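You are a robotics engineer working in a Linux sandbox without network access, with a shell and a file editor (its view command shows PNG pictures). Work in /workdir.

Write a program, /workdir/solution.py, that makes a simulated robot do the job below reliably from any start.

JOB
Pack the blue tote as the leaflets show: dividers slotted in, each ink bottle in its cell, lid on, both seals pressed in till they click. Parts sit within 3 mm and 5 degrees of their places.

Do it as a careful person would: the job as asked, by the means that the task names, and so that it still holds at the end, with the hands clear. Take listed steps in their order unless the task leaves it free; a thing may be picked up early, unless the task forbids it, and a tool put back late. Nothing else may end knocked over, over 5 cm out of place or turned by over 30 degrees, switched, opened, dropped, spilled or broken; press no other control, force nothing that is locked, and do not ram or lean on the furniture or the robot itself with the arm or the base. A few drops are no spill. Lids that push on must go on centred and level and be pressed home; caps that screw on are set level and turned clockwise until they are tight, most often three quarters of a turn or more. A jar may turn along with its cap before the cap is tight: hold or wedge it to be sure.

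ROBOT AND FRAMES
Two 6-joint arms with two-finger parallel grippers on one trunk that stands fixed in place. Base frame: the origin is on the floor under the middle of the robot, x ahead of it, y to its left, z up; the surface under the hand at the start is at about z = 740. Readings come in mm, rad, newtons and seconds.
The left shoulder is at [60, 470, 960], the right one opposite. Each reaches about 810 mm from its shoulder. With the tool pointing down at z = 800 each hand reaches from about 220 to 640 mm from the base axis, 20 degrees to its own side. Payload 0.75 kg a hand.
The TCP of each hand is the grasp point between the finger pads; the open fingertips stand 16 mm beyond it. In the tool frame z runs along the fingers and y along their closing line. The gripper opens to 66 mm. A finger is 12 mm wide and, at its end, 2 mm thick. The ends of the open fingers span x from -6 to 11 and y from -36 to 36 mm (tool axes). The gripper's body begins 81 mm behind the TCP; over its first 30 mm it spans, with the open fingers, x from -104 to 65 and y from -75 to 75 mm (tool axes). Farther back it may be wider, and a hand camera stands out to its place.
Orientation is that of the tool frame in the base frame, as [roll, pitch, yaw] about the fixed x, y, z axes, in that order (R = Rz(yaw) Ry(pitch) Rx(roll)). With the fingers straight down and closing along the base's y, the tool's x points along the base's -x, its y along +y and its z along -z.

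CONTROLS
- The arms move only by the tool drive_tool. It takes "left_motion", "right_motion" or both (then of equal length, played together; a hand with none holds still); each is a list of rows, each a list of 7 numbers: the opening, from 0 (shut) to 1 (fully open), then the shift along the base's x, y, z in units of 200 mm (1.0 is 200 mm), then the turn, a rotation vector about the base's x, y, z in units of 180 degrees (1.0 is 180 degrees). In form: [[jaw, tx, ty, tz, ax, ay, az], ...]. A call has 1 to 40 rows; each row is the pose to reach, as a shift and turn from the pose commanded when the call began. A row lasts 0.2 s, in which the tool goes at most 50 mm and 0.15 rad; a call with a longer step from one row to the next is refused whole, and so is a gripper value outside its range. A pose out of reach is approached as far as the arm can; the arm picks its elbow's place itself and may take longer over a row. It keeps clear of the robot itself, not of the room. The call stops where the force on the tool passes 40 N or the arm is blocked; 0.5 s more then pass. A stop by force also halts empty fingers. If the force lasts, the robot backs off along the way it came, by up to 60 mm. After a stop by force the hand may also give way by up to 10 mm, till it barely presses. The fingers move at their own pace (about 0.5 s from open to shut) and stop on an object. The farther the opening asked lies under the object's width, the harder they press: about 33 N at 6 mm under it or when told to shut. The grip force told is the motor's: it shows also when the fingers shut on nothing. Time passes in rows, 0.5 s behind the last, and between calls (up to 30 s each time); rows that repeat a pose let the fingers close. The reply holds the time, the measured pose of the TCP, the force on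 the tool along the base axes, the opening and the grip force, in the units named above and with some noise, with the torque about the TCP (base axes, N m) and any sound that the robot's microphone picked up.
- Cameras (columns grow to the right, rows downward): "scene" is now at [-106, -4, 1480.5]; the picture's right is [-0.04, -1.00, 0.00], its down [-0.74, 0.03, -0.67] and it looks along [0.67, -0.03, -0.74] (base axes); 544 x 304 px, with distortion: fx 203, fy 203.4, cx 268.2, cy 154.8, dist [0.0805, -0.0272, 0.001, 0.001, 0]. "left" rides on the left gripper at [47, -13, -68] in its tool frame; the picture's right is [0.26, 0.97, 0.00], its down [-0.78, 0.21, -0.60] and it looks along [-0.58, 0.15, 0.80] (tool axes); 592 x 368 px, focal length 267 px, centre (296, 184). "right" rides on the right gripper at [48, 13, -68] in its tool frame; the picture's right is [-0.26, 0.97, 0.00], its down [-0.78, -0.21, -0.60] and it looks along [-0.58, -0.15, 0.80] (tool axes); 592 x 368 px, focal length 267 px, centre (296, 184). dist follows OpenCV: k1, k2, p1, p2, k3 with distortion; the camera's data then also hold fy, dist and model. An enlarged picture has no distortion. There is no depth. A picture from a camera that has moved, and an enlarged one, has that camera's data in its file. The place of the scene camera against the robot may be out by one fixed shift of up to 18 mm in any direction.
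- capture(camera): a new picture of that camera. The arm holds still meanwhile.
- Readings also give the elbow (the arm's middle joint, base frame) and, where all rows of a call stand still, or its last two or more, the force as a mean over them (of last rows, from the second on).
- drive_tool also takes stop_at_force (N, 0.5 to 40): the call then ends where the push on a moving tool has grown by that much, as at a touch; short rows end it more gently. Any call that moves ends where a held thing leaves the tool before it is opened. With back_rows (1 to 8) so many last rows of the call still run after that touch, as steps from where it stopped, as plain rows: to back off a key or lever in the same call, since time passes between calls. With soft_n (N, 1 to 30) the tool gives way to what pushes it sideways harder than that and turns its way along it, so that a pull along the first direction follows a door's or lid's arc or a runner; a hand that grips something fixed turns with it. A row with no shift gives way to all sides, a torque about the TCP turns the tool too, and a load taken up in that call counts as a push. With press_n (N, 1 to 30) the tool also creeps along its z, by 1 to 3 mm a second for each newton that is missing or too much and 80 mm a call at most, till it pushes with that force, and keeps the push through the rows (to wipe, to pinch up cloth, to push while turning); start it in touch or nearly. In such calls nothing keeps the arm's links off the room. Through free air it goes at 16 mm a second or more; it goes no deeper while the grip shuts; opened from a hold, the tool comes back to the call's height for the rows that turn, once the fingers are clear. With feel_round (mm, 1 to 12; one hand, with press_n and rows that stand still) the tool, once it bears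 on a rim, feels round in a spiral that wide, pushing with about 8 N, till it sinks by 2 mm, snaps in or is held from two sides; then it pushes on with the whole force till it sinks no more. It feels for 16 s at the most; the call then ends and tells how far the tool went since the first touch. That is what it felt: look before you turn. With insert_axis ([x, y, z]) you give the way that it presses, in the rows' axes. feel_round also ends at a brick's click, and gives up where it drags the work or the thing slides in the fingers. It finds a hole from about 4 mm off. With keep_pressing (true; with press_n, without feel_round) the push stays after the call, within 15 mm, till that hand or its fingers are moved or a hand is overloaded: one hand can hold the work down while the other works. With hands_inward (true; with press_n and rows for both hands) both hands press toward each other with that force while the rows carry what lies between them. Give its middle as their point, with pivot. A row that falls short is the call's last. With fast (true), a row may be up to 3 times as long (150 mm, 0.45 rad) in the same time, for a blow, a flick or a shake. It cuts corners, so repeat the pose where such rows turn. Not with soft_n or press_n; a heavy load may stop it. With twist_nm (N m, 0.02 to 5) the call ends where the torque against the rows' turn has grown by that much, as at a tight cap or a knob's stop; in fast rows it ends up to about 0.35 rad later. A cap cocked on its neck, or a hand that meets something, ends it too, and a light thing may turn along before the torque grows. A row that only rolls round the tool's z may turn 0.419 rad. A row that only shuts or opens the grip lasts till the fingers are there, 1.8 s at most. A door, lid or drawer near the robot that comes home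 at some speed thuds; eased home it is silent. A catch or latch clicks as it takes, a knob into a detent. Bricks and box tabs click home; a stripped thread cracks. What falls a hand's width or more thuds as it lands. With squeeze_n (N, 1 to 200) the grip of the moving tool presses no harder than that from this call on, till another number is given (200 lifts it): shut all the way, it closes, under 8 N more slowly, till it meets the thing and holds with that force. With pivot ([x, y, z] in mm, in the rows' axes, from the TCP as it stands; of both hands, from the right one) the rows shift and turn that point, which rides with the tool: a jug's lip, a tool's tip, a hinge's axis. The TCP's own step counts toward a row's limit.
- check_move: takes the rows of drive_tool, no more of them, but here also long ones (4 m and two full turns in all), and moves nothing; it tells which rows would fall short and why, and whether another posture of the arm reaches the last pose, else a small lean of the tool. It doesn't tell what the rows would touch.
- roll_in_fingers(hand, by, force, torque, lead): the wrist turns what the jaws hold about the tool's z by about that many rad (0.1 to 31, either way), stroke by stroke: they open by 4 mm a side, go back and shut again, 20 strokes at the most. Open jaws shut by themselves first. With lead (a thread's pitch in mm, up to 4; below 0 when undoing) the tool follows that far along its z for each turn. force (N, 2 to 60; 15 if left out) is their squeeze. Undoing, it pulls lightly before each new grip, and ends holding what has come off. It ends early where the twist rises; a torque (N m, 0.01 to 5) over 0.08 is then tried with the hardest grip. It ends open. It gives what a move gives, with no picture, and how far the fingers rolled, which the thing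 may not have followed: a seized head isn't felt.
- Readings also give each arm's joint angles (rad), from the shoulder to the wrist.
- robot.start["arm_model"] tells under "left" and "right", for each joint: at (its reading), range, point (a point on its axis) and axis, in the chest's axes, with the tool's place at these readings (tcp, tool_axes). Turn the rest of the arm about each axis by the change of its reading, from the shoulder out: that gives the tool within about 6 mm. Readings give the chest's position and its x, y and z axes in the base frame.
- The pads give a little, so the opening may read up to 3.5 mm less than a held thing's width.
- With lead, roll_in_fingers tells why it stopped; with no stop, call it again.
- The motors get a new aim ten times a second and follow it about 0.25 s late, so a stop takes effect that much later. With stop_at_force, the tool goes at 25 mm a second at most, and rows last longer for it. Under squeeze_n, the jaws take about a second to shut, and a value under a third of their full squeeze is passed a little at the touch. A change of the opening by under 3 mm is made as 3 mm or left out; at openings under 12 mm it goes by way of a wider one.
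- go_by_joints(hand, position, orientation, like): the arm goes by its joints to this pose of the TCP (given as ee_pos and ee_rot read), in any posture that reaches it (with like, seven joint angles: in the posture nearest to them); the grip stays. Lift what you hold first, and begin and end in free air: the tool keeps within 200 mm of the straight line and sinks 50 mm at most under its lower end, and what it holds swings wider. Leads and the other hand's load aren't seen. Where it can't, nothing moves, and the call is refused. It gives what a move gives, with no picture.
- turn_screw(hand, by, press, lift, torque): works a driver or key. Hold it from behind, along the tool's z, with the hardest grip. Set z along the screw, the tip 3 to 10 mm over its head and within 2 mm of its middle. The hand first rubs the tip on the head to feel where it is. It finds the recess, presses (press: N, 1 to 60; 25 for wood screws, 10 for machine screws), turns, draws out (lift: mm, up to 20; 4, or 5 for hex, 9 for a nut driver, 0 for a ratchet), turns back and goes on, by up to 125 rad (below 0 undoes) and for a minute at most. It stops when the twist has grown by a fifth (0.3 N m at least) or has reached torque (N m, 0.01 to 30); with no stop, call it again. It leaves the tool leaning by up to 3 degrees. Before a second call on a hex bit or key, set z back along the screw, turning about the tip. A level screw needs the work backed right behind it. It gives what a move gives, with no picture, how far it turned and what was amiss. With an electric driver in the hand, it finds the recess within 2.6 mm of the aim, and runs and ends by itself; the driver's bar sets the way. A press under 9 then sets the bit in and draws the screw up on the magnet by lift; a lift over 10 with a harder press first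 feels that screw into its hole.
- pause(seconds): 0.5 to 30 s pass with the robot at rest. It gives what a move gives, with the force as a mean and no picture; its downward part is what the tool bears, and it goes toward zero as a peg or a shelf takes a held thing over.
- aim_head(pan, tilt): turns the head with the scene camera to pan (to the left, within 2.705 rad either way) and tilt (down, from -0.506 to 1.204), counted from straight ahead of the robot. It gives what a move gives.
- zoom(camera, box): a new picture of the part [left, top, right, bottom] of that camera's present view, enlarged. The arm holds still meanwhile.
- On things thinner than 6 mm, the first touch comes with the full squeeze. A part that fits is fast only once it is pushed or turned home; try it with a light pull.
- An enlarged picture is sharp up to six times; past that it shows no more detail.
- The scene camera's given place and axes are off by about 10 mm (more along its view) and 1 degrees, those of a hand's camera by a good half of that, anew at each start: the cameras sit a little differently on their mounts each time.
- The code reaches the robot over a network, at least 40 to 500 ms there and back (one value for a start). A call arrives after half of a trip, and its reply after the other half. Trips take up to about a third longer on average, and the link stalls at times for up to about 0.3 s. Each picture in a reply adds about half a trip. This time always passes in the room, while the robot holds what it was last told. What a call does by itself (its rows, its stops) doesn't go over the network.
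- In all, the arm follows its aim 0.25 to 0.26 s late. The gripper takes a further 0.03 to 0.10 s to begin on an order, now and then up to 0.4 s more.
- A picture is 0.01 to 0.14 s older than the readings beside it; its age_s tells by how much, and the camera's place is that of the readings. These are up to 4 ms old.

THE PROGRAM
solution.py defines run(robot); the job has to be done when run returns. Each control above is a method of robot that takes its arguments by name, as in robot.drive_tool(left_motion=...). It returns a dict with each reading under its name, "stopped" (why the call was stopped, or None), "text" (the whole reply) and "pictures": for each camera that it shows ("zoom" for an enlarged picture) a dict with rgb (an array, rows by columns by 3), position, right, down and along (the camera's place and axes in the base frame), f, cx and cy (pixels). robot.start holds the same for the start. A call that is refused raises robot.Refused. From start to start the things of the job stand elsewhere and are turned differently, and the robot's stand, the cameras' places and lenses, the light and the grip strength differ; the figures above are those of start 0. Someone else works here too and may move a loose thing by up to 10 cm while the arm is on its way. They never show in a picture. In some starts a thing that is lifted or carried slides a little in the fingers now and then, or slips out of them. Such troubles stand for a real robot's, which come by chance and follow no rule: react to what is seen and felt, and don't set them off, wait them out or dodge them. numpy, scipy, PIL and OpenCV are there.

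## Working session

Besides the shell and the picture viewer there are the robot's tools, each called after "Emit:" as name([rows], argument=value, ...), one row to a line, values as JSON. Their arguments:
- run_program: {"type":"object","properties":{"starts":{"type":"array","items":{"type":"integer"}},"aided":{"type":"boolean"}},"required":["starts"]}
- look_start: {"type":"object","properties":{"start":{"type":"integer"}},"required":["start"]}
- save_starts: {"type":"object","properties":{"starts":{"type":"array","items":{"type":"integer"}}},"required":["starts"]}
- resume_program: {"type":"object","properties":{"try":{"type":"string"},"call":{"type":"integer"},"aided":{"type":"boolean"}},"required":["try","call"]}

Start 0 reads:
time_s: 0.0
left_ee_pos: [388.5, 152.9, 979.6]
left_ee_rot: [3.126, -0.014, 3.14]
left_ft_force: [0.6, 0.3, 1.6]
left_wrist_torque: [0.02, 0.04, 0.01]
left_gripper_width: 66.0
left_finger_force: 0.1
left_joint angles: [0.768, 0.368, 0.0, 1.333, 0.0, 1.461, 0.766]
left_elbow: [177.0, 357.0, 1219.1]
right_ee_pos: [308.6, -173.9, 1080.0]
right_ee_rot: [-3.126, -0.012, -3.136]
right_ft_force: [0.0, 0.0, 0.6]
right_wrist_torque: [-0.06, 0.04, -0.02]
right_gripper_width: 66.0
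right_finger_force: 0.1
right_joint angles: [0.874, 0.108, 0.0, 1.37, 0.0, 1.684, 0.869]
right_elbow: [119.0, -400.0, 1251.9]
chest position: [-0.1, -0.1, 960.0]
chest axes: [[1.0, 0.0004, 0.0], [-0.0004, 1.0, 0.0], [0.0, 0.0, 1.0]]
head pan, tilt: [-0.04, 0.836]
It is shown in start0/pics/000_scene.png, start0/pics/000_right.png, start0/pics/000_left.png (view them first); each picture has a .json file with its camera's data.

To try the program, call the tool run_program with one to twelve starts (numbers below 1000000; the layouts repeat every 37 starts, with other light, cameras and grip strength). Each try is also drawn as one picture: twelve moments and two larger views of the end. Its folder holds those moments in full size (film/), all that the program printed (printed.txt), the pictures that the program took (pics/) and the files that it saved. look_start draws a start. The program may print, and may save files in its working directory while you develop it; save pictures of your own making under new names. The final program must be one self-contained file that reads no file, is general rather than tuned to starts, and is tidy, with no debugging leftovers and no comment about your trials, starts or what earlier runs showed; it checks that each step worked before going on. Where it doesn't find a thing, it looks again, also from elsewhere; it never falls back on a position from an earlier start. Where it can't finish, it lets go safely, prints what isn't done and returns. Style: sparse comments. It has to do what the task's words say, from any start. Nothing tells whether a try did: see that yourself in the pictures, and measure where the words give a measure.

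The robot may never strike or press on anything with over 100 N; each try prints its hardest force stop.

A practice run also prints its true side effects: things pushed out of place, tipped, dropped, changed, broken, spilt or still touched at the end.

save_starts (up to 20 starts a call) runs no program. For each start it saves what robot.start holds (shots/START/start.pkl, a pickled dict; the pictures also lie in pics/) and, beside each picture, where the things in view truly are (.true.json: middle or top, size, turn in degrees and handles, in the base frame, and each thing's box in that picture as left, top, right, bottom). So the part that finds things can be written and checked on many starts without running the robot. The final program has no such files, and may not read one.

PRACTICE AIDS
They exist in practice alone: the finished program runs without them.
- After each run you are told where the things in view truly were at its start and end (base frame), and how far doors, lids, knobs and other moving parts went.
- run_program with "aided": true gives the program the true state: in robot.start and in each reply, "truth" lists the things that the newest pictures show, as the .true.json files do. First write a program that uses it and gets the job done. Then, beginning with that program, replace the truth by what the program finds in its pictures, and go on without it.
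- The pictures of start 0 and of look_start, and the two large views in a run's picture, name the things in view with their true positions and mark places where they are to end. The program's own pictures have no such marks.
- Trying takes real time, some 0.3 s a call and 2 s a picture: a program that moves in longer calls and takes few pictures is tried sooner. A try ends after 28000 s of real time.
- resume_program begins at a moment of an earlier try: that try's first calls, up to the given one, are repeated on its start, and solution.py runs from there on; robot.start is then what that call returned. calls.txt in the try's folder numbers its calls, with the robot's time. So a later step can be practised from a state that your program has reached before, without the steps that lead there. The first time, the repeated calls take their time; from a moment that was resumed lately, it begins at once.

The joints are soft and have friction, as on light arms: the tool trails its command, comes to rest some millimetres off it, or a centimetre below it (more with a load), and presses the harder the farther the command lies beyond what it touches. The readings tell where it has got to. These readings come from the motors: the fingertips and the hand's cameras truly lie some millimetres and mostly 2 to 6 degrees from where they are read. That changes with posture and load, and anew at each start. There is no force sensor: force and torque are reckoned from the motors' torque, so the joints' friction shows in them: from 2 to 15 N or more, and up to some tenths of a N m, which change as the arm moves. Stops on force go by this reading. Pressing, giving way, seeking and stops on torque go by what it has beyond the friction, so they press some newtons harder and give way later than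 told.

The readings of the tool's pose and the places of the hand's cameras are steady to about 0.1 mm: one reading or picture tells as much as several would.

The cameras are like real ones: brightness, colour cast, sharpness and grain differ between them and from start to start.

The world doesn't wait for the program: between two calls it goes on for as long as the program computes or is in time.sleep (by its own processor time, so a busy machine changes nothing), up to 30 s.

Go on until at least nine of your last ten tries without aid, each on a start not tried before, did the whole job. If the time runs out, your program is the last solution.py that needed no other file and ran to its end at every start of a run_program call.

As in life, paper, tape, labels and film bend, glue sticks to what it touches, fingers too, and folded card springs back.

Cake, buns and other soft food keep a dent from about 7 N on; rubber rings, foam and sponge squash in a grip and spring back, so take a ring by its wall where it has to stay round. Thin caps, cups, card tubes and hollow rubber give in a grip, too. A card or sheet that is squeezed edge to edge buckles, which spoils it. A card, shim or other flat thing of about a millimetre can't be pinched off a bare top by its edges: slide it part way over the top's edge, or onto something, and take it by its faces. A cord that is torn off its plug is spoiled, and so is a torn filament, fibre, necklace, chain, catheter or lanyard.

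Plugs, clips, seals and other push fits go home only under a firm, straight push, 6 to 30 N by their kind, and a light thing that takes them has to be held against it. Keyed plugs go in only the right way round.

```bash
cd /workdir; ls -laR . | head -50; cat start0/pics/*.json; nproc; free -g; python3 -c "import cv2, scipy, numpy; print(cv2.__version__, scipy.__version__, numpy.__version__)"
```

```text
.:
total 16
drwxr-xr-x  4 agent agent 4096 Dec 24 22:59 .
drwxr-xr-x 22 root  root  4096 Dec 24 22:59 ..
drwxr-xr-x  2 agent agent 4096 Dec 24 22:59 pics
drwxr-xr-x  3 agent agent 4096 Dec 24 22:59 start0

./pics:
total 8
drwxr-xr-x 2 agent agent 4096 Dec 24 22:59 .
drwxr-xr-x 4 agent agent 4096 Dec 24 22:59 ..

./start0:
total 12
drwxr-xr-x 3 agent agent 4096 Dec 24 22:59 .
drwxr-xr-x 4 agent agent 4096 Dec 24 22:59 ..
drwxr-xr-x 2 agent agent 4096 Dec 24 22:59 pics

./start0/pics:
total 852
drwxr-xr-x 2 agent agent   4096 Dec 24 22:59 .
drwxr-xr-x 3 agent agent   4096 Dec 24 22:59 ..
-rw-r--r-- 1 agent agent    192 Jan  1  1970 000_left.json
-rw-r--r-- 1 agent agent 277183 Jan  1  1970 000_left.png
-rw-r--r-- 1 agent agent    199 Jan  1  1970 000_right.json
-rw-r--r-- 1 agent agent 319047 Jan  1  1970 000_right.png
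-rw-r--r-- 1 agent agent    272 Jan  1  1970 000_scene.json
-rw-r--r-- 1 agent agent 250845 Jan  1  1970 000_scene.png
{"position": [341.3, 139.9, 1048.6], "right": [-0.2539, 0.9671, 0.0179], "down": [0.785, 0.1952, 0.588], "along": [0.565, 0.1633, -0.8087], "f": 266.7, "cx": 296.0, "cy": 184.0, "age_s": 0.03}{"position": [262.7, -160.4, 1147.5], "right": [0.2521, 0.9674, -0.0199], "down": [0.7841, -0.1922, 0.5901], "along": [0.5672, -0.1644, -0.8071], "f": 266.7, "cx": 296.0, "cy": 184.0, "age_s": 0.023}{"position": [-106.0, -4.0, 1480.5], "right": [-0.0396, -0.9992, 0.0], "down": [-0.7412, 0.0294, -0.6706], "along": [0.6701, -0.0266, -0.7418], "f": 203.0, "cx": 268.2, "cy": 154.8, "fy": 203.4, "dist": [0.0805, -0.0272, 0.001, 0.001, 0], "model": "radial", "age_s": 0.02}2
               total        used        free      shared  buff/cache   available
Mem:               3           0           3           0           0           3
Swap:              0           0           0
4.12.0 1.16.1 2.3.5
```

View /workdir/start0/pics/000_scene.png

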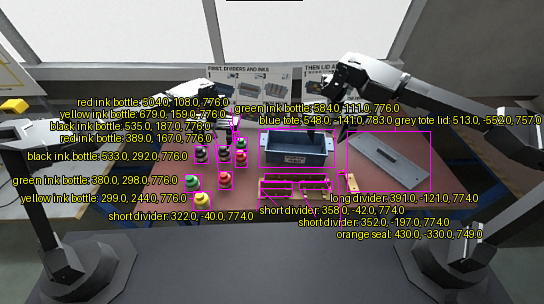

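View /workdir/start0/pics/000_left.png

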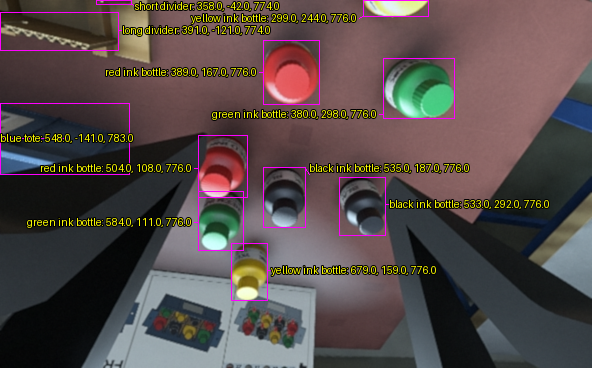

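View /workdir/start0/pics/000_right.png

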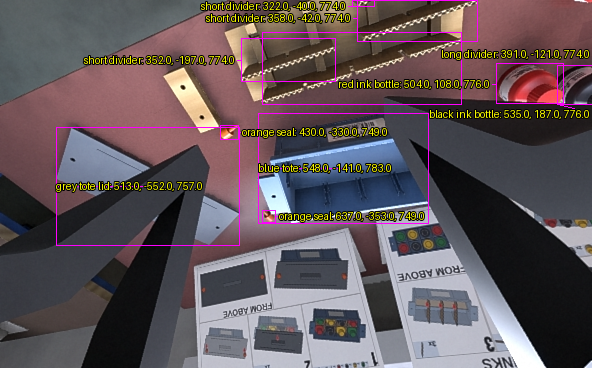

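Emit:
save_starts(starts=[0,1,2,3,4,5,6,7,8,9,10,11,12,13,14,15,16,17,18,19])

```text
shots/0: start.pkl, pics/000_scene.true.json, pics/000_right.true.json, pics/000_left.true.json
shots/1: start.pkl, pics/000_scene.true.json, pics/000_right.true.json, pics/000_left.true.json
shots/2: start.pkl, pics/000_scene.true.json, pics/000_right.true.json, pics/000_left.true.json
shots/3: start.pkl, pics/000_scene.true.json, pics/000_right.true.json, pics/000_left.true.json
shots/4: start.pkl, pics/000_scene.true.json, pics/000_right.true.json, pics/000_left.true.json
shots/5: start.pkl, pics/000_scene.true.json, pics/000_right.true.json, pics/000_left.true.json
shots/6: start.pkl, pics/000_scene.true.json, pics/000_right.true.json, pics/000_left.true.json
shots/7: start.pkl, pics/000_scene.true.json, pics/000_right.true.json, pics/000_left.true.json
shots/8: start.pkl, pics/000_scene.true.json, pics/000_right.true.json, pics/000_left.true.json
shots/9: start.pkl, pics/000_scene.true.json, pics/000_right.true.json, pics/000_left.true.json
shots/10: start.pkl, pics/000_scene.true.json, pics/000_right.true.json, pics/000_left.true.json
shots/11: start.pkl, pics/000_scene.true.json, pics/000_right.true.json, pics/000_left.true.json
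shots/12: start.pkl, pics/000_scene.true.json, pics/000_right.true.json, pics/000_left.true.json
shots/13: start.pkl, pics/000_scene.true.json, pics/000_right.true.json, pics/000_left.true.json
shots/14: start.pkl, pics/000_scene.true.json, pics/000_right.true.json, pics/000_left.true.json
shots/15: start.pkl, pics/000_scene.true.json, pics/000_right.true.json, pics/000_left.true.json
shots/16: start.pkl, pics/000_scene.true.json, pics/000_right.true.json, pics/000_left.true.json
shots/17: start.pkl, pics/000_scene.true.json, pics/000_right.true.json, pics/000_left.true.json
shots/18: start.pkl, pics/000_scene.true.json, pics/000_right.true.json, pics/000_left.true.json
shots/19: start.pkl, pics/000_scene.true.json, pics/000_right.true.json, pics/000_left.true.json
```

Emit:
look_start(start=1)

```text
time_s: 0.0
left_ee_pos: [380.1, 252.3, 1035.2]
left_ee_rot: [3.129, -0.016, 3.14]
left_ft_force: [-0.4, 0.4, -0.5]
left_wrist_torque: [0.01, 0.03, 0.0]
left_gripper_width: 66.0
left_finger_force: 0.1
left_joint angles: [0.597, 0.108, 0.0, 1.518, 0.0, 1.534, 0.595]
left_elbow: [135.9, 418.0, 1252.1]
right_ee_pos: [341.4, -85.1, 979.2]
right_ee_rot: [-3.124, -0.011, -3.136]
right_ft_force: [-0.1, -0.7, 0.8]
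right_wrist_torque: [0.01, 0.01, -0.01]
right_gripper_width: 66.0
right_finger_force: 0.0
right_joint angles: [0.941, 0.442, 0.0, 1.22, 0.0, 1.501, 0.934]
right_elbow: [167.0, -323.2, 1206.0]
chest position: [0.0, 0.0, 960.0]
chest axes: [[1.0, 0.0, 0.0], [0.0, 1.0, 0.0], [0.0, 0.0, 1.0]]
head pan, tilt: [-0.017, 0.855]
pictures: runs/002_start1/pics/000_scene.png, runs/002_start1/pics/000_right.png, runs/002_start1/pics/000_left.png
```

```bash
cd /workdir; cat shots/0/pics/000_scene.true.json; echo; python3 -c "
import pickle
d=pickle.load(open('shots/0/start.pkl','rb'))
for k,v in d.items():
    if k=='pictures':
        for c,p in v.items(): print(c,{a:(b if a!='rgb' else b.shape) for a,b in p.items()})
    else: print(k,repr(v))
"
```

```text
{"time_s": 0.0, "things": [{"name": "blue tote", "centre": [548.0, -141.0, 783.0], "size": [324.0, 140.0, 86.0], "yaw": -97.0, "tilt": 0, "foot_top_z": [740.0, 826.0], "box": [259, 129, 334, 167]}, {"name": "long divider", "centre": [391.0, -121.0, 774.0], "size": [250.0, 4.0, 52.0], "yaw": -92.0, "tilt": 0, "foot_top_z": [748.0, 800.0], "box": [264, 173, 326, 182]}, {"name": "short divider", "centre": [358.0, -42.0, 774.0], "size": [122.0, 4.0, 52.0], "yaw": -92.0, "tilt": 0, "foot_top_z": [748.0, 800.0], "box": [260, 181, 292, 188]}, {"name": "short divider", "centre": [352.0, -197.0, 774.0], "size": [122.0, 4.0, 52.0], "yaw": -92.0, "tilt": 0, "foot_top_z": [748.0, 800.0], "box": [299, 181, 332, 189]}, {"name": "short divider", "centre": [322.0, -40.0, 774.0], "size": [122.0, 4.0, 52.0], "yaw": -92.0, "tilt": 0, "foot_top_z": [748.0, 800.0], "box": [260, 188, 292, 196]}, {"name": "red ink bottle", "centre": [389.0, 167.0, 776.0], "size": [52.0, 52.0, 73.0], "yaw": 71.0, "tilt": 0, "foot_top_z": [740.0, 813.0], "box": [218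, 171, 232, 189]}, {"name": "black ink bottle", "centre": [535.0, 187.0, 776.0], "size": [52.0, 52.0, 73.0], "yaw": 91.0, "tilt": 0, "foot_top_z": [740.0, 813.0], "box": [217, 145, 231, 162]}, {"name": "yellow ink bottle", "centre": [679.0, 159.0, 776.0], "size": [52.0, 52.0, 73.0], "yaw": 86.0, "tilt": 0, "foot_top_z": [740.0, 813.0], "box": [232, 131, 239, 140]}, {"name": "green ink bottle", "centre": [584.0, 111.0, 776.0], "size": [52.0, 52.0, 73.0], "yaw": 177.0, "tilt": 0, "foot_top_z": [740.0, 813.0], "box": [235, 137, 247, 152]}, {"name": "green ink bottle", "centre": [380.0, 298.0, 776.0], "size": [52.0, 52.0, 73.0], "yaw": -160.0, "tilt": 0, "foot_top_z": [740.0, 813.0], "box": [184, 174, 201, 192]}, {"name": "yellow ink bottle", "centre": [299.0, 244.0, 776.0], "size": [52.0, 52.0, 73.0], "yaw": -89.0, "tilt": 0, "foot_top_z": [740.0, 813.0], "box": [193, 191, 210, 210]}, {"name": "black ink bottle", "centre": [533.0, 292.0, 776.0], "size": [52.0, 52.0, 73.0], "yaw": -73.0, "tilt": 0, "foot_top_z": [740.0, 813.0], "box": [194, 145, 208, 163]}, {"name": "red ink bottle", "centre": [504.0, 108.0, 776.0], "size": [52.0, 52.0, 73.0], "yaw": -13.0, "tilt": 0, "foot_top_z": [740.0, 813.0], "box": [235, 149, 247, 167]}, {"name": "grey tote lid", "centre": [513.0, -552.0, 757.0], "size": [324.0, 140.0, 34.0], "yaw": -149.0, "tilt": 0, "foot_top_z": [740.0, 774.0], "box": [347, 131, 430, 191]}, {"name": "orange seal", "centre": [637.0, -353.0, 749.0], "size": [18.0, 18.0, 32.0], "yaw": 12.0, "tilt": 91, "foot_top_z": [740.0, 758.0]}, {"name": "orange seal", "centre": [430.0, -330.0, 749.0], "size": [18.0, 18.0, 32.0], "yaw": -75.0, "tilt": 91, "foot_top_z": [740.0, 758.0], "box": [337, 170, 345, 174]}]}
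stopped None
text 'time_s: 0.0\nleft_ee_pos: [388.5, 152.9, 979.6]\nleft_ee_rot: [3.126, -0.014, 3.14]\nleft_ft_force: [0.6, 0.3, 1.6]\nleft_wrist_torque: [0.02, 0.04, 0.01]\nleft_gripper_width: 66.0\nleft_finger_force: 0.1\nleft_joint angles: [0.768, 0.368, 0.0, 1.333, 0.0, 1.461, 0.766]\nleft_elbow: [177.0, 357.0, 1219.1]\nright_ee_pos: [308.6, -173.9, 1080.0]\nright_ee_rot: [-3.126, -0.012, -3.136]\nright_ft_force: [0.0, 0.0, 0.6]\nright_wrist_torque: [-0.06, 0.04, -0.02]\nright_gripper_width: 66.0\nright_finger_force: 0.1\nright_joint angles: [0.874, 0.108, 0.0, 1.37, 0.0, 1.684, 0.869]\nright_elbow: [119.0, -400.0, 1251.9]\nchest position: [-0.1, -0.1, 960.0]\nchest axes: [[1.0, 0.0004, 0.0], [-0.0004, 1.0, 0.0], [0.0, 0.0, 1.0]]\nhead pan, tilt: [-0.04, 0.836]'
time_s 0.0
left_ee_pos [388.5, 152.9, 979.6]
left_ee_rot [3.126, -0.014, 3.14]
left_ft_force [0.6, 0.3, 1.6]
left_wrist_torque [0.02, 0.04, 0.01]
left_gripper_width 66.0
left_finger_force 0.1
left_joint angles [0.768, 0.368, 0.0, 1.333, 0.0, 1.461, 0.766]
left_elbow [177.0, 357.0, 1219.1]
right_ee_pos [308.6, -173.9, 1080.0]
right_ee_rot [-3.126, -0.012, -3.136]
right_ft_force [0.0, 0.0, 0.6]
right_wrist_torque [-0.06, 0.04, -0.02]
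right_gripper_width 66.0
right_finger_force 0.1
right_joint angles [0.874, 0.108, 0.0, 1.37, 0.0, 1.684, 0.869]
right_elbow [119.0, -400.0, 1251.9]
chest position [-0.1, -0.1, 960.0]
chest axes [[1.0, 0.0004, 0.0], [-0.0004, 1.0, 0.0], [0.0, 0.0, 1.0]]
head pan, tilt [-0.04, 0.836]
scene {'position': array([-106. ,   -4. , 1480.5]), 'right': array([-0.0396, -0.9992,  0.    ]), 'down': array([-0.7412,  0.0294, -0.6706]), 'along': array([ 0.6701, -0.0266, -0.7418]), 'f': 203.0, 'cx': 268.2, 'cy': 154.8, 'fy': 203.4, 'dist': array([ 0.0805, -0.0272,  0.001 ,  0.001 ,  0.    ]), 'model': 'radial', 'age_s': 0.02, 'rgb': (304, 544, 3)}
right {'position': array([ 262.7, -160.4, 1147.5]), 'right': array([ 0.2521,  0.9674, -0.0199]), 'down': array([ 0.7841, -0.1922,  0.5901]), 'along': array([ 0.5672, -0.1644, -0.8071]), 'f': 266.7, 'cx': 296.0, 'cy': 184.0, 'age_s': 0.023, 'rgb': (368, 592, 3)}
left {'position': array([ 341.3,  139.9, 1048.6]), 'right': array([-0.2539,  0.9671,  0.0179]), 'down': array([0.785 , 0.1952, 0.588 ]), 'along': array([ 0.565 ,  0.1633, -0.8087]), 'f': 266.7, 'cx': 296.0, 'cy': 184.0, 'age_s': 0.03, 'rgb': (368, 592, 3)}
arm_model {'left': {'at': [0.76812, 0.36792, 0.0, 1.33396, -0.00035, 1.46171, 0.76568], 'range': [[-3.05433, 3.05433], [-1.81514, 1.22173], [0.0, 0.0], [0.03491, 3.10669], [-3.05433, 3.05433], [-1.8326, 2.19911], [-3.05433, 3.05433]], 'point': [[60.0, 470.0, -48.0], [60.0, 470.0, 0.0], [60.0, 470.0, 0.0], [177.6, 356.4, 258.5], [320.2, 218.7, 232.4], [391.5, 149.8, 219.3], [389.9, 151.4, 114.6]], 'axis': [[0.0, 0.0, -1.0], [0.6948, 0.7192, 0.0], [0.0, 0.0, 0.0], [0.6948, 0.7192, 0.0], [-0.713, 0.6888, 0.1306], [0.6948, 0.7192, 0.0004], [0.0154, -0.0155, 0.9998]], 'slides': [False, False, False, False, False, False, False], 'tcp': [388.5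, 152.9, 19.6], 'tool_axes': [[-0.9999, 0.0016, 0.0146], [0.0019, 0.9999, 0.0155], [-0.0146, 0.0155, -0.9998]]}, 'right': {'at': [0.87371, 0.10891, 0.0, 1.36939, -0.00052, 1.68424, 0.86848], 'range': [[-3.05433, 3.05433], [-1.81514, 1.22173], [0.0, 0.0], [0.03491, 3.10669], [-3.05433, 3.05433], [-1.8326, 2.19911], [-3.05433, 3.05433]], 'point': [[60.0, -470.0, -48.1], [60.0, -470.0, 0.0], [60.0, -470.0, 0.0], [118.9, -399.6, 291.8], [246.8, -246.9, 310.2], [310.7, -170.6, 319.5], [309.4, -172.3, 214.8]], 'axis': [[0.0, 0.0, 1.0], [-0.7667, 0.642, 0.0], [0.0, 0.0, 0.0], [-0.7667, 0.642, 0.0], [0.6393, 0.7634, 0.0924], [-0.7667, 0.642, -0.0005], [-0.013, -0.0163, -0.9998]], 'slides': [False, False, False, False, False, False, False], 'tcp': [308.2, -173.9, 119.8], 'tool_axes': [[-0.9999, -0.0043, 0.0123], [-0.0045, 0.9999, -0.0163], [-0.0122, -0.0163, -0.9998]]}}
```

View /workdir/runs/002_start1/pics/000_scene.png

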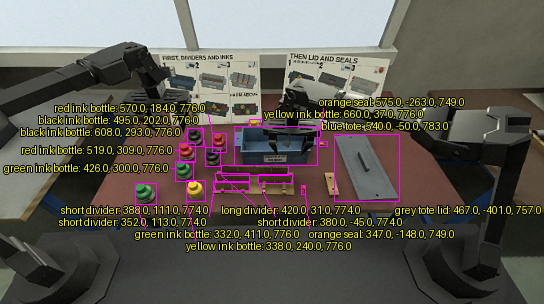

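Emit:
save_starts(starts=[20,21,22,23,24,25,26,27,28,29,30,31,32,33,34,35,36])

```text
shots/20: start.pkl, pics/000_scene.true.json, pics/000_right.true.json, pics/000_left.true.json
shots/21: start.pkl, pics/000_scene.true.json, pics/000_right.true.json, pics/000_left.true.json
shots/22: start.pkl, pics/000_scene.true.json, pics/000_right.true.json, pics/000_left.true.json
shots/23: start.pkl, pics/000_scene.true.json, pics/000_right.true.json, pics/000_left.true.json
shots/24: start.pkl, pics/000_scene.true.json, pics/000_right.true.json, pics/000_left.true.json
shots/25: start.pkl, pics/000_scene.true.json, pics/000_right.true.json, pics/000_left.true.json
shots/26: start.pkl, pics/000_scene.true.json, pics/000_right.true.json, pics/000_left.true.json
shots/27: start.pkl, pics/000_scene.true.json, pics/000_right.true.json, pics/000_left.true.json
shots/28: start.pkl, pics/000_scene.true.json, pics/000_right.true.json, pics/000_left.true.json
shots/29: start.pkl, pics/000_scene.true.json, pics/000_right.true.json, pics/000_left.true.json
shots/30: start.pkl, pics/000_scene.true.json, pics/000_right.true.json, pics/000_left.true.json
shots/31: start.pkl, pics/000_scene.true.json, pics/000_right.true.json, pics/000_left.true.json
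shots/32: start.pkl, pics/000_scene.true.json, pics/000_right.true.json, pics/000_left.true.json
shots/33: start.pkl, pics/000_scene.true.json, pics/000_right.true.json, pics/000_left.true.json
shots/34: start.pkl, pics/000_scene.true.json, pics/000_right.true.json, pics/000_left.true.json
shots/35: start.pkl, pics/000_scene.true.json, pics/000_right.true.json, pics/000_left.true.json
shots/36: start.pkl, pics/000_scene.true.json, pics/000_right.true.json, pics/000_left.true.json
```

```bash
cd /workdir; mkdir -p dev; cat > dev/layouts.py <<'E'
import json,glob,numpy as np,cv2
def things(s):
    out=[]
    for c in ['scene','left','right']:
        for t in json.load(open(f'shots/{s}/pics/000_{c}.true.json'))['things']:
            if not any(o['name']==t['name'] and np.linalg.norm(np.array(o['centre'])-t['centre'])<3 for o in out): out.append(t)
    return out
if __name__=='__main__':
    tiles=[]
    for s in range(37):
        T=things(s)
        im=np.full((240,400,3),255,np.uint8)
        P=lambda x,y:(int(200-y*0.27),int(240-(x-100)*0.3))
        for t in T:
            c=t['centre'];a=np.radians(t['yaw']);sx,sy,_=t['size']
            col={'red':(0,0,255),'bla':(0,0,0),'yel':(0,200,200),'gre':(0,160,0),'blu':(255,0,0),'ora':(0,128,255)}.get(t['name'][:3],(100,100,100))
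            if 'grey' in t['name']: col=(130,130,130)
            if 'bottle' in t['name']: cv2.circle(im,P(*c[:2]),7,col,-1)
            else:
                pts=[P(c[0]+u*sx/2*np.cos(a)-v*sy/2*np.sin(a),c[1]+u*sx/2*np.sin(a)+v*sy/2*np.cos(a)) for u,v in[(1,1),(1,-1),(-1,-1),(-1,1)]]
                cv2.polylines(im,[np.array(pts)],True,col,2 if 'seal' in t['name'] else 1)
        cv2.putText(im,str(s),(5,20),0,.7,(0,0,0),2); cv2.rectangle(im,(0,0),(399,239),(0,0,0))
        tiles.append(im)
        print(s,len(T),[(t['name'][:9],t['centre'],t['yaw'],t['size'],t['tilt']) for t in T if t['name'] in('blue tote','grey tote lid','orange seal','long divider')], set(t['name'] for t in T)-{'blue tote','grey tote lid','orange seal','long divider','short divider','red ink bottle','black ink bottle','green ink bottle','yellow ink bottle'})
    tiles+= [np.full_like(tiles[0],255)]*3
    cv2.imwrite('dev/layouts.png',np.vstack([np.hstack(tiles[i*5:i*5+5]) for i in range(8)]))
E
python3 dev/layouts.py
```

```text
0 16 [('blue tote', [548.0, -141.0, 783.0], -97.0, [324.0, 140.0, 86.0], 0), ('long divi', [391.0, -121.0, 774.0], -92.0, [250.0, 4.0, 52.0], 0), ('grey tote', [513.0, -552.0, 757.0], -149.0, [324.0, 140.0, 34.0], 0), ('orange se', [637.0, -353.0, 749.0], 12.0, [18.0, 18.0, 32.0], 91), ('orange se', [430.0, -330.0, 749.0], -75.0, [18.0, 18.0, 32.0], 91)] set()
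1 16 [('blue tote', [540.0, -50.0, 783.0], -90.0, [324.0, 140.0, 86.0], 0), ('long divi', [420.0, 31.0, 774.0], -93.0, [250.0, 4.0, 52.0], 0), ('grey tote', [467.0, -401.0, 757.0], 3.0, [324.0, 140.0, 34.0], 0), ('orange se', [347.0, -148.0, 749.0], -8.0, [18.0, 18.0, 32.0], 91), ('orange se', [575.0, -263.0, 749.0], 80.0, [18.0, 18.0, 32.0], 91)] set()
2 16 [('blue tote', [540.0, 50.0, 783.0], -90.0, [324.0, 140.0, 86.0], 0), ('long divi', [423.0, 58.0, 774.0], -96.0, [250.0, 4.0, 52.0], 0), ('grey tote', [499.0, -338.0, 757.0], -146.0, [324.0, 140.0, 34.0], 0), ('orange se', [289.0, 79.0, 749.0], 2.0, [18.0, 18.0, 32.0], 91), ('orange se', [543.0, -157.0, 749.0], 151.0, [18.0, 18.0, 32.0], 91)] set()
3 16 [('blue tote', [483.0, 61.0, 783.0], -93.0, [324.0, 140.0, 86.0], 0), ('long divi', [354.0, 44.0, 774.0], -93.0, [250.0, 4.0, 52.0], 0), ('grey tote', [449.0, -331.0, 757.0], 2.0, [324.0, 140.0, 34.0], 0), ('orange se', [513.0, -147.0, 749.0], -47.0, [18.0, 18.0, 32.0], 91), ('orange se', [435.0, -190.0, 749.0], 122.0, [18.0, 18.0, 32.0], 91)] set()
4 16 [('blue tote', [579.0, -58.0, 783.0], -95.0, [324.0, 140.0, 86.0], 0), ('long divi', [401.0, -31.0, 774.0], -90.0, [250.0, 4.0, 52.0], 0), ('grey tote', [522.0, -451.0, 757.0], 8.0, [324.0, 140.0, 34.0], 0), ('orange se', [448.0, -201.0, 749.0], 30.0, [18.0, 18.0, 32.0], 91), ('orange se', [530.0, -273.0, 749.0], 128.0, [18.0, 18.0, 32.0], 91)] set()
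5 16 [('blue tote', [511.0, -44.0, 783.0], -89.0, [324.0, 140.0, 86.0], 0), ('long divi', [386.0, -22.0, 774.0], -85.0, [250.0, 4.0, 52.0], 0), ('grey tote', [457.0, -412.0, 757.0], 9.0, [324.0, 140.0, 34.0], 0), ('orange se', [499.0, -259.0, 749.0], -40.0, [18.0, 18.0, 32.0], 91), ('orange se', [323.0, -286.0, 749.0], 5.0, [18.0, 18.0, 32.0], 91)] set()
6 16 [('blue tote', [528.0, -9.0, 783.0], 91.0, [324.0, 140.0, 86.0], 0), ('long divi', [355.0, -8.0, 774.0], -92.0, [250.0, 4.0, 52.0], 0), ('grey tote', [445.0, -360.0, 757.0], 177.0, [324.0, 140.0, 34.0], 0), ('orange se', [430.0, -249.0, 749.0], 25.0, [18.0, 18.0, 32.0], 91), ('orange se', [517.0, -226.0, 749.0], -173.0, [18.0, 18.0, 32.0], 91)] set()
7 16 [('blue tote', [523.0, 74.0, 783.0], -97.0, [324.0, 140.0, 86.0], 0), ('long divi', [401.0, 50.0, 774.0], -90.0, [250.0, 4.0, 52.0], 0), ('grey tote', [537.0, -409.0, 757.0], -29.0, [324.0, 140.0, 34.0], 0), ('orange se', [286.0, -36.0, 749.0], 65.0, [18.0, 18.0, 32.0], 91), ('orange se', [523.0, -164.0, 749.0], 147.0, [18.0, 18.0, 32.0], 91)] set()
8 16 [('blue tote', [535.0, -85.0, 783.0], -84.0, [324.0, 140.0, 86.0], 0), ('long divi', [411.0, -61.0, 774.0], -90.0, [250.0, 4.0, 52.0], 0), ('grey tote', [464.0, -432.0, 757.0], -9.0, [324.0, 140.0, 34.0], 0), ('orange se', [352.0, -299.0, 749.0], 150.0, [18.0, 18.0, 32.0], 91), ('orange se', [451.0, -305.0, 749.0], 4.0, [18.0, 18.0, 32.0], 91)] set()
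9 16 [('blue tote', [622.0, -193.0, 783.0], 91.0, [324.0, 140.0, 86.0], 0), ('long divi', [391.0, -157.0, 774.0], -85.0, [250.0, 4.0, 52.0], 0), ('grey tote', [508.0, -505.0, 757.0], -171.0, [324.0, 140.0, 34.0], 0), ('orange se', [296.0, -410.0, 749.0], 38.0, [18.0, 18.0, 32.0], 91), ('orange se', [459.0, -373.0, 749.0], 0.0, [18.0, 18.0, 32.0], 91)] set()
10 16 [('blue tote', [522.0, -148.0, 783.0], -98.0, [324.0, 140.0, 86.0], 0), ('long divi', [382.0, -140.0, 774.0], -92.0, [250.0, 4.0, 52.0], 0), ('grey tote', [493.0, -599.0, 757.0], 11.0, [324.0, 140.0, 34.0], 0), ('orange se', [629.0, -392.0, 749.0], -82.0, [18.0, 18.0, 32.0], 91), ('orange se', [673.0, -141.0, 749.0], 84.0, [18.0, 18.0, 32.0], 91)] set()
11 16 [('blue tote', [648.0, -161.0, 783.0], 78.0, [324.0, 140.0, 86.0], 0), ('long divi', [441.0, -117.0, 774.0], -86.0, [250.0, 4.0, 52.0], 0), ('grey tote', [505.0, -496.0, 757.0], -9.0, [324.0, 140.0, 34.0], 0), ('orange se', [506.0, -250.0, 749.0], -63.0, [18.0, 18.0, 32.0], 91), ('orange se', [386.0, -362.0, 749.0], -160.0, [18.0, 18.0, 32.0], 91)] set()
12 16 [('blue tote', [532.0, -106.0, 783.0], 100.0, [324.0, 140.0, 86.0], 0), ('long divi', [401.0, -50.0, 774.0], -90.0, [250.0, 4.0, 52.0], 0), ('grey tote', [510.0, -442.0, 757.0], 159.0, [324.0, 140.0, 34.0], 0), ('orange se', [288.0, -26.0, 749.0], -148.0, [18.0, 18.0, 32.0], 91), ('orange se', [302.0, -280.0, 749.0], 111.0, [18.0, 18.0, 32.0], 91)] set()
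13 16 [('blue tote', [520.0, -173.0, 783.0], -88.0, [324.0, 140.0, 86.0], 0), ('long divi', [393.0, -132.0, 774.0], -86.0, [250.0, 4.0, 52.0], 0), ('grey tote', [496.0, -594.0, 757.0], 169.0, [324.0, 140.0, 34.0], 0), ('orange se', [300.0, -433.0, 749.0], 67.0, [18.0, 18.0, 32.0], 91)] {'divider rack'}
14 16 [('blue tote', [529.0, -151.0, 783.0], 99.0, [324.0, 140.0, 86.0], 0), ('long divi', [372.0, -61.0, 774.0], -89.0, [250.0, 4.0, 52.0], 0), ('grey tote', [461.0, -488.0, 757.0], -165.0, [324.0, 140.0, 34.0], 0), ('orange se', [352.0, -307.0, 749.0], -51.0, [18.0, 18.0, 32.0], 91), ('orange se', [302.0, -325.0, 749.0], -169.0, [18.0, 18.0, 32.0], 91)] set()
15 16 [('blue tote', [470.0, -201.0, 783.0], -96.0, [324.0, 140.0, 86.0], 0), ('long divi', [351.0, -200.0, 774.0], -90.0, [250.0, 4.0, 52.0], 0), ('grey tote', [446.0, -535.0, 757.0], 6.0, [324.0, 140.0, 34.0], 0), ('orange se', [294.0, -372.0, 749.0], -172.0, [18.0, 18.0, 32.0], 91), ('orange se', [592.0, -281.0, 749.0], -131.0, [18.0, 18.0, 32.0], 91)] set()
16 16 [('blue tote', [540.0, -50.0, 783.0], -90.0, [324.0, 140.0, 86.0], 0), ('long divi', [388.0, -44.0, 774.0], -87.0, [250.0, 4.0, 52.0], 0), ('grey tote', [552.0, -415.0, 757.0], 71.0, [324.0, 140.0, 34.0], 0), ('orange se', [354.0, -405.0, 749.0], -92.0, [18.0, 18.0, 32.0], 91), ('orange se', [438.0, -137.0, 749.0], 62.0, [18.0, 18.0, 32.0], 91)] set()
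17 16 [('blue tote', [528.0, 57.0, 783.0], -85.0, [324.0, 140.0, 86.0], 0), ('long divi', [392.0, 54.0, 774.0], -86.0, [250.0, 4.0, 52.0], 0), ('grey tote', [509.0, -364.0, 757.0], 38.0, [324.0, 140.0, 34.0], 0), ('orange se', [596.0, -172.0, 749.0], -136.0, [18.0, 18.0, 32.0], 91), ('orange se', [311.0, -242.0, 749.0], 99.0, [18.0, 18.0, 32.0], 91)] set()
18 16 [('blue tote', [481.0, -73.0, 783.0], 89.0, [324.0, 140.0, 86.0], 0), ('long divi', [351.0, 36.0, 774.0], -96.0, [250.0, 4.0, 52.0], 0), ('grey tote', [423.0, -427.0, 757.0], -22.0, [324.0, 140.0, 34.0], 0), ('orange se', [239.0, -224.0, 749.0], 122.0, [18.0, 18.0, 32.0], 91), ('orange se', [349.0, -147.0, 749.0], -14.0, [18.0, 18.0, 32.0], 91)] set()
19 16 [('blue tote', [535.0, 6.0, 783.0], -100.0, [324.0, 140.0, 86.0], 0), ('long divi', [386.0, 66.0, 774.0], -93.0, [250.0, 4.0, 52.0], 0), ('grey tote', [524.0, -376.0, 757.0], 178.0, [324.0, 140.0, 34.0], 0), ('orange se', [375.0, -208.0, 749.0], 147.0, [18.0, 18.0, 32.0], 91), ('orange se', [308.0, -272.0, 749.0], -3.0, [18.0, 18.0, 32.0], 91)] set()
20 16 [('blue tote', [564.0, 1.0, 783.0], 75.0, [324.0, 140.0, 86.0], 0), ('long divi', [397.0, -20.0, 774.0], -98.0, [250.0, 4.0, 52.0], 0), ('grey tote', [438.0, -440.0, 757.0], -71.0, [324.0, 140.0, 34.0], 0), ('orange se', [645.0, -206.0, 749.0], -160.0, [18.0, 18.0, 32.0], 91), ('orange se', [470.0, -235.0, 749.0], -5.0, [18.0, 18.0, 32.0], 91)] set()
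21 16 [('blue tote', [499.0, 41.0, 783.0], -92.0, [324.0, 140.0, 86.0], 0), ('long divi', [361.0, 67.0, 774.0], -91.0, [250.0, 4.0, 52.0], 0), ('grey tote', [466.0, -376.0, 757.0], 92.0, [324.0, 140.0, 34.0], 0), ('orange se', [286.0, -123.0, 749.0], -22.0, [18.0, 18.0, 32.0], 91), ('orange se', [293.0, -243.0, 749.0], -10.0, [18.0, 18.0, 32.0], 91)] set()
22 16 [('blue tote', [490.0, -50.0, 783.0], -90.0, [324.0, 140.0, 86.0], 0), ('long divi', [351.0, -50.0, 774.0], -90.0, [250.0, 4.0, 52.0], 0), ('grey tote', [531.0, -427.0, 757.0], 77.0, [324.0, 140.0, 34.0], 0), ('orange se', [390.0, -213.0, 749.0], 102.0, [18.0, 18.0, 32.0], 91), ('orange se', [268.0, -359.0, 749.0], -59.0, [18.0, 18.0, 32.0], 91)] set()
23 16 [('blue tote', [496.0, 72.0, 783.0], 90.0, [324.0, 140.0, 86.0], 0), ('long divi', [373.0, 55.0, 774.0], -89.0, [250.0, 4.0, 52.0], 0), ('grey tote', [448.0, -290.0, 757.0], -2.0, [324.0, 140.0, 34.0], 0), ('orange se', [476.0, -153.0, 749.0], 116.0, [18.0, 18.0, 32.0], 91), ('orange se', [604.0, -163.0, 749.0], -122.0, [18.0, 18.0, 32.0], 91)] set()
24 16 [('blue tote', [560.0, -27.0, 783.0], -88.0, [324.0, 140.0, 86.0], 0), ('long divi', [406.0, -54.0, 774.0], -100.0, [250.0, 4.0, 52.0], 0), ('grey tote', [492.0, -408.0, 757.0], -1.0, [324.0, 140.0, 34.0], 0), ('orange se', [465.0, -257.0, 749.0], -68.0, [18.0, 18.0, 32.0], 91), ('orange se', [292.0, -317.0, 749.0], 117.0, [18.0, 18.0, 32.0], 91)] set()
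25 16 [('blue tote', [563.0, -55.0, 783.0], -92.0, [324.0, 140.0, 86.0], 0), ('long divi', [438.0, -57.0, 774.0], -91.0, [250.0, 4.0, 52.0], 0), ('grey tote', [574.0, -503.0, 757.0], -125.0, [324.0, 140.0, 34.0], 0), ('orange se', [566.0, -265.0, 749.0], -31.0, [18.0, 18.0, 32.0], 91), ('orange se', [390.0, -355.0, 749.0], -95.0, [18.0, 18.0, 32.0], 91)] set()
26 16 [('blue tote', [576.0, -44.0, 783.0], 97.0, [324.0, 140.0, 86.0], 0), ('long divi', [445.0, 18.0, 774.0], -91.0, [250.0, 4.0, 52.0], 0), ('grey tote', [572.0, -414.0, 757.0], -2.0, [324.0, 140.0, 34.0], 0), ('orange se', [412.0, -239.0, 749.0], -30.0, [18.0, 18.0, 32.0], 91), ('orange se', [353.0, -360.0, 749.0], 170.0, [18.0, 18.0, 32.0], 91)] set()
27 16 [('blue tote', [516.0, 33.0, 783.0], -85.0, [324.0, 140.0, 86.0], 0), ('long divi', [401.0, 50.0, 774.0], -90.0, [250.0, 4.0, 52.0], 0), ('grey tote', [525.0, -394.0, 757.0], 50.0, [324.0, 140.0, 34.0], 0), ('orange se', [565.0, -175.0, 749.0], 14.0, [18.0, 18.0, 32.0], 91), ('orange se', [400.0, -130.0, 749.0], -10.0, [18.0, 18.0, 32.0], 91)] set()
28 16 [('blue tote', [516.0, -155.0, 783.0], -89.0, [324.0, 140.0, 86.0], 0), ('long divi', [401.0, -150.0, 774.0], -90.0, [250.0, 4.0, 52.0], 0), ('grey tote', [477.0, -593.0, 757.0], 21.0, [324.0, 140.0, 34.0], 0), ('orange se', [284.0, -30.0, 749.0], -58.0, [18.0, 18.0, 32.0], 91)] {'divider rack'}
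29 16 [('blue tote', [513.0, -46.0, 783.0], -94.0, [324.0, 140.0, 86.0], 0), ('long divi', [401.0, -50.0, 774.0], -90.0, [250.0, 4.0, 52.0], 0), ('grey tote', [492.0, -497.0, 757.0], -110.0, [324.0, 140.0, 34.0], 0), ('orange se', [290.0, -177.0, 749.0], 106.0, [18.0, 18.0, 32.0], 91), ('orange se', [476.0, -287.0, 749.0], 50.0, [18.0, 18.0, 32.0], 91)] set()
30 16 [('blue tote', [563.0, -69.0, 783.0], -94.0, [324.0, 140.0, 86.0], 0), ('long divi', [382.0, -56.0, 774.0], -86.0, [250.0, 4.0, 52.0], 0), ('grey tote', [479.0, -464.0, 757.0], -7.0, [324.0, 140.0, 34.0], 0), ('orange se', [446.0, -54.0, 749.0], 31.0, [18.0, 18.0, 32.0], 91)] {'divider rack'}
31 16 [('blue tote', [577.0, -2.0, 783.0], -93.0, [324.0, 140.0, 86.0], 0), ('long divi', [442.0, 26.0, 774.0], -87.0, [250.0, 4.0, 52.0], 0), ('grey tote', [541.0, -441.0, 757.0], -28.0, [324.0, 140.0, 34.0], 0), ('orange se', [411.0, -179.0, 749.0], 152.0, [18.0, 18.0, 32.0], 91), ('orange se', [379.0, -268.0, 749.0], 107.0, [18.0, 18.0, 32.0], 91)] set()
32 16 [('blue tote', [475.0, -1.0, 783.0], -86.0, [324.0, 140.0, 86.0], 0), ('long divi', [352.0, -19.0, 774.0], -93.0, [250.0, 4.0, 52.0], 0), ('grey tote', [433.0, -397.0, 757.0], 9.0, [324.0, 140.0, 34.0], 0), ('orange se', [360.0, -265.0, 749.0], 165.0, [18.0, 18.0, 32.0], 91), ('orange se', [420.0, -256.0, 749.0], -159.0, [18.0, 18.0, 32.0], 91)] set()
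33 16 [('blue tote', [583.0, -27.0, 783.0], -106.0, [324.0, 140.0, 86.0], 0), ('long divi', [393.0, 12.0, 774.0], -92.0, [250.0, 4.0, 52.0], 0), ('grey tote', [556.0, -406.0, 757.0], 134.0, [324.0, 140.0, 34.0], 0), ('orange se', [444.0, -133.0, 749.0], 100.0, [18.0, 18.0, 32.0], 91), ('orange se', [352.0, -257.0, 749.0], -29.0, [18.0, 18.0, 32.0], 91)] set()
34 16 [('blue tote', [540.0, -150.0, 783.0], -90.0, [324.0, 140.0, 86.0], 0), ('long divi', [384.0, -155.0, 774.0], -93.0, [250.0, 4.0, 52.0], 0), ('grey tote', [568.0, -535.0, 757.0], 89.0, [324.0, 140.0, 34.0], 0), ('orange se', [454.0, -354.0, 749.0], 8.0, [18.0, 18.0, 32.0], 91), ('orange se', [445.0, -229.0, 749.0], 2.0, [18.0, 18.0, 32.0], 91)] set()
35 16 [('blue tote', [521.0, 45.0, 783.0], -86.0, [324.0, 140.0, 86.0], 0), ('long divi', [401.0, 50.0, 774.0], -90.0, [250.0, 4.0, 52.0], 0), ('grey tote', [519.0, -378.0, 757.0], -127.0, [324.0, 140.0, 34.0], 0), ('orange se', [485.0, -168.0, 749.0], 85.0, [18.0, 18.0, 32.0], 91), ('orange se', [281.0, -48.0, 749.0], 83.0, [18.0, 18.0, 32.0], 91)] set()
36 16 [('blue tote', [523.0, 59.0, 783.0], -99.0, [324.0, 140.0, 86.0], 0), ('long divi', [382.0, 46.0, 774.0], -90.0, [250.0, 4.0, 52.0], 0), ('grey tote', [462.0, -398.0, 757.0], -34.0, [324.0, 140.0, 34.0], 0), ('orange se', [298.0, -154.0, 749.0], -75.0, [18.0, 18.0, 32.0], 91), ('orange se', [551.0, -181.0, 749.0], -55.0, [18.0, 18.0, 32.0], 91)] set()
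```

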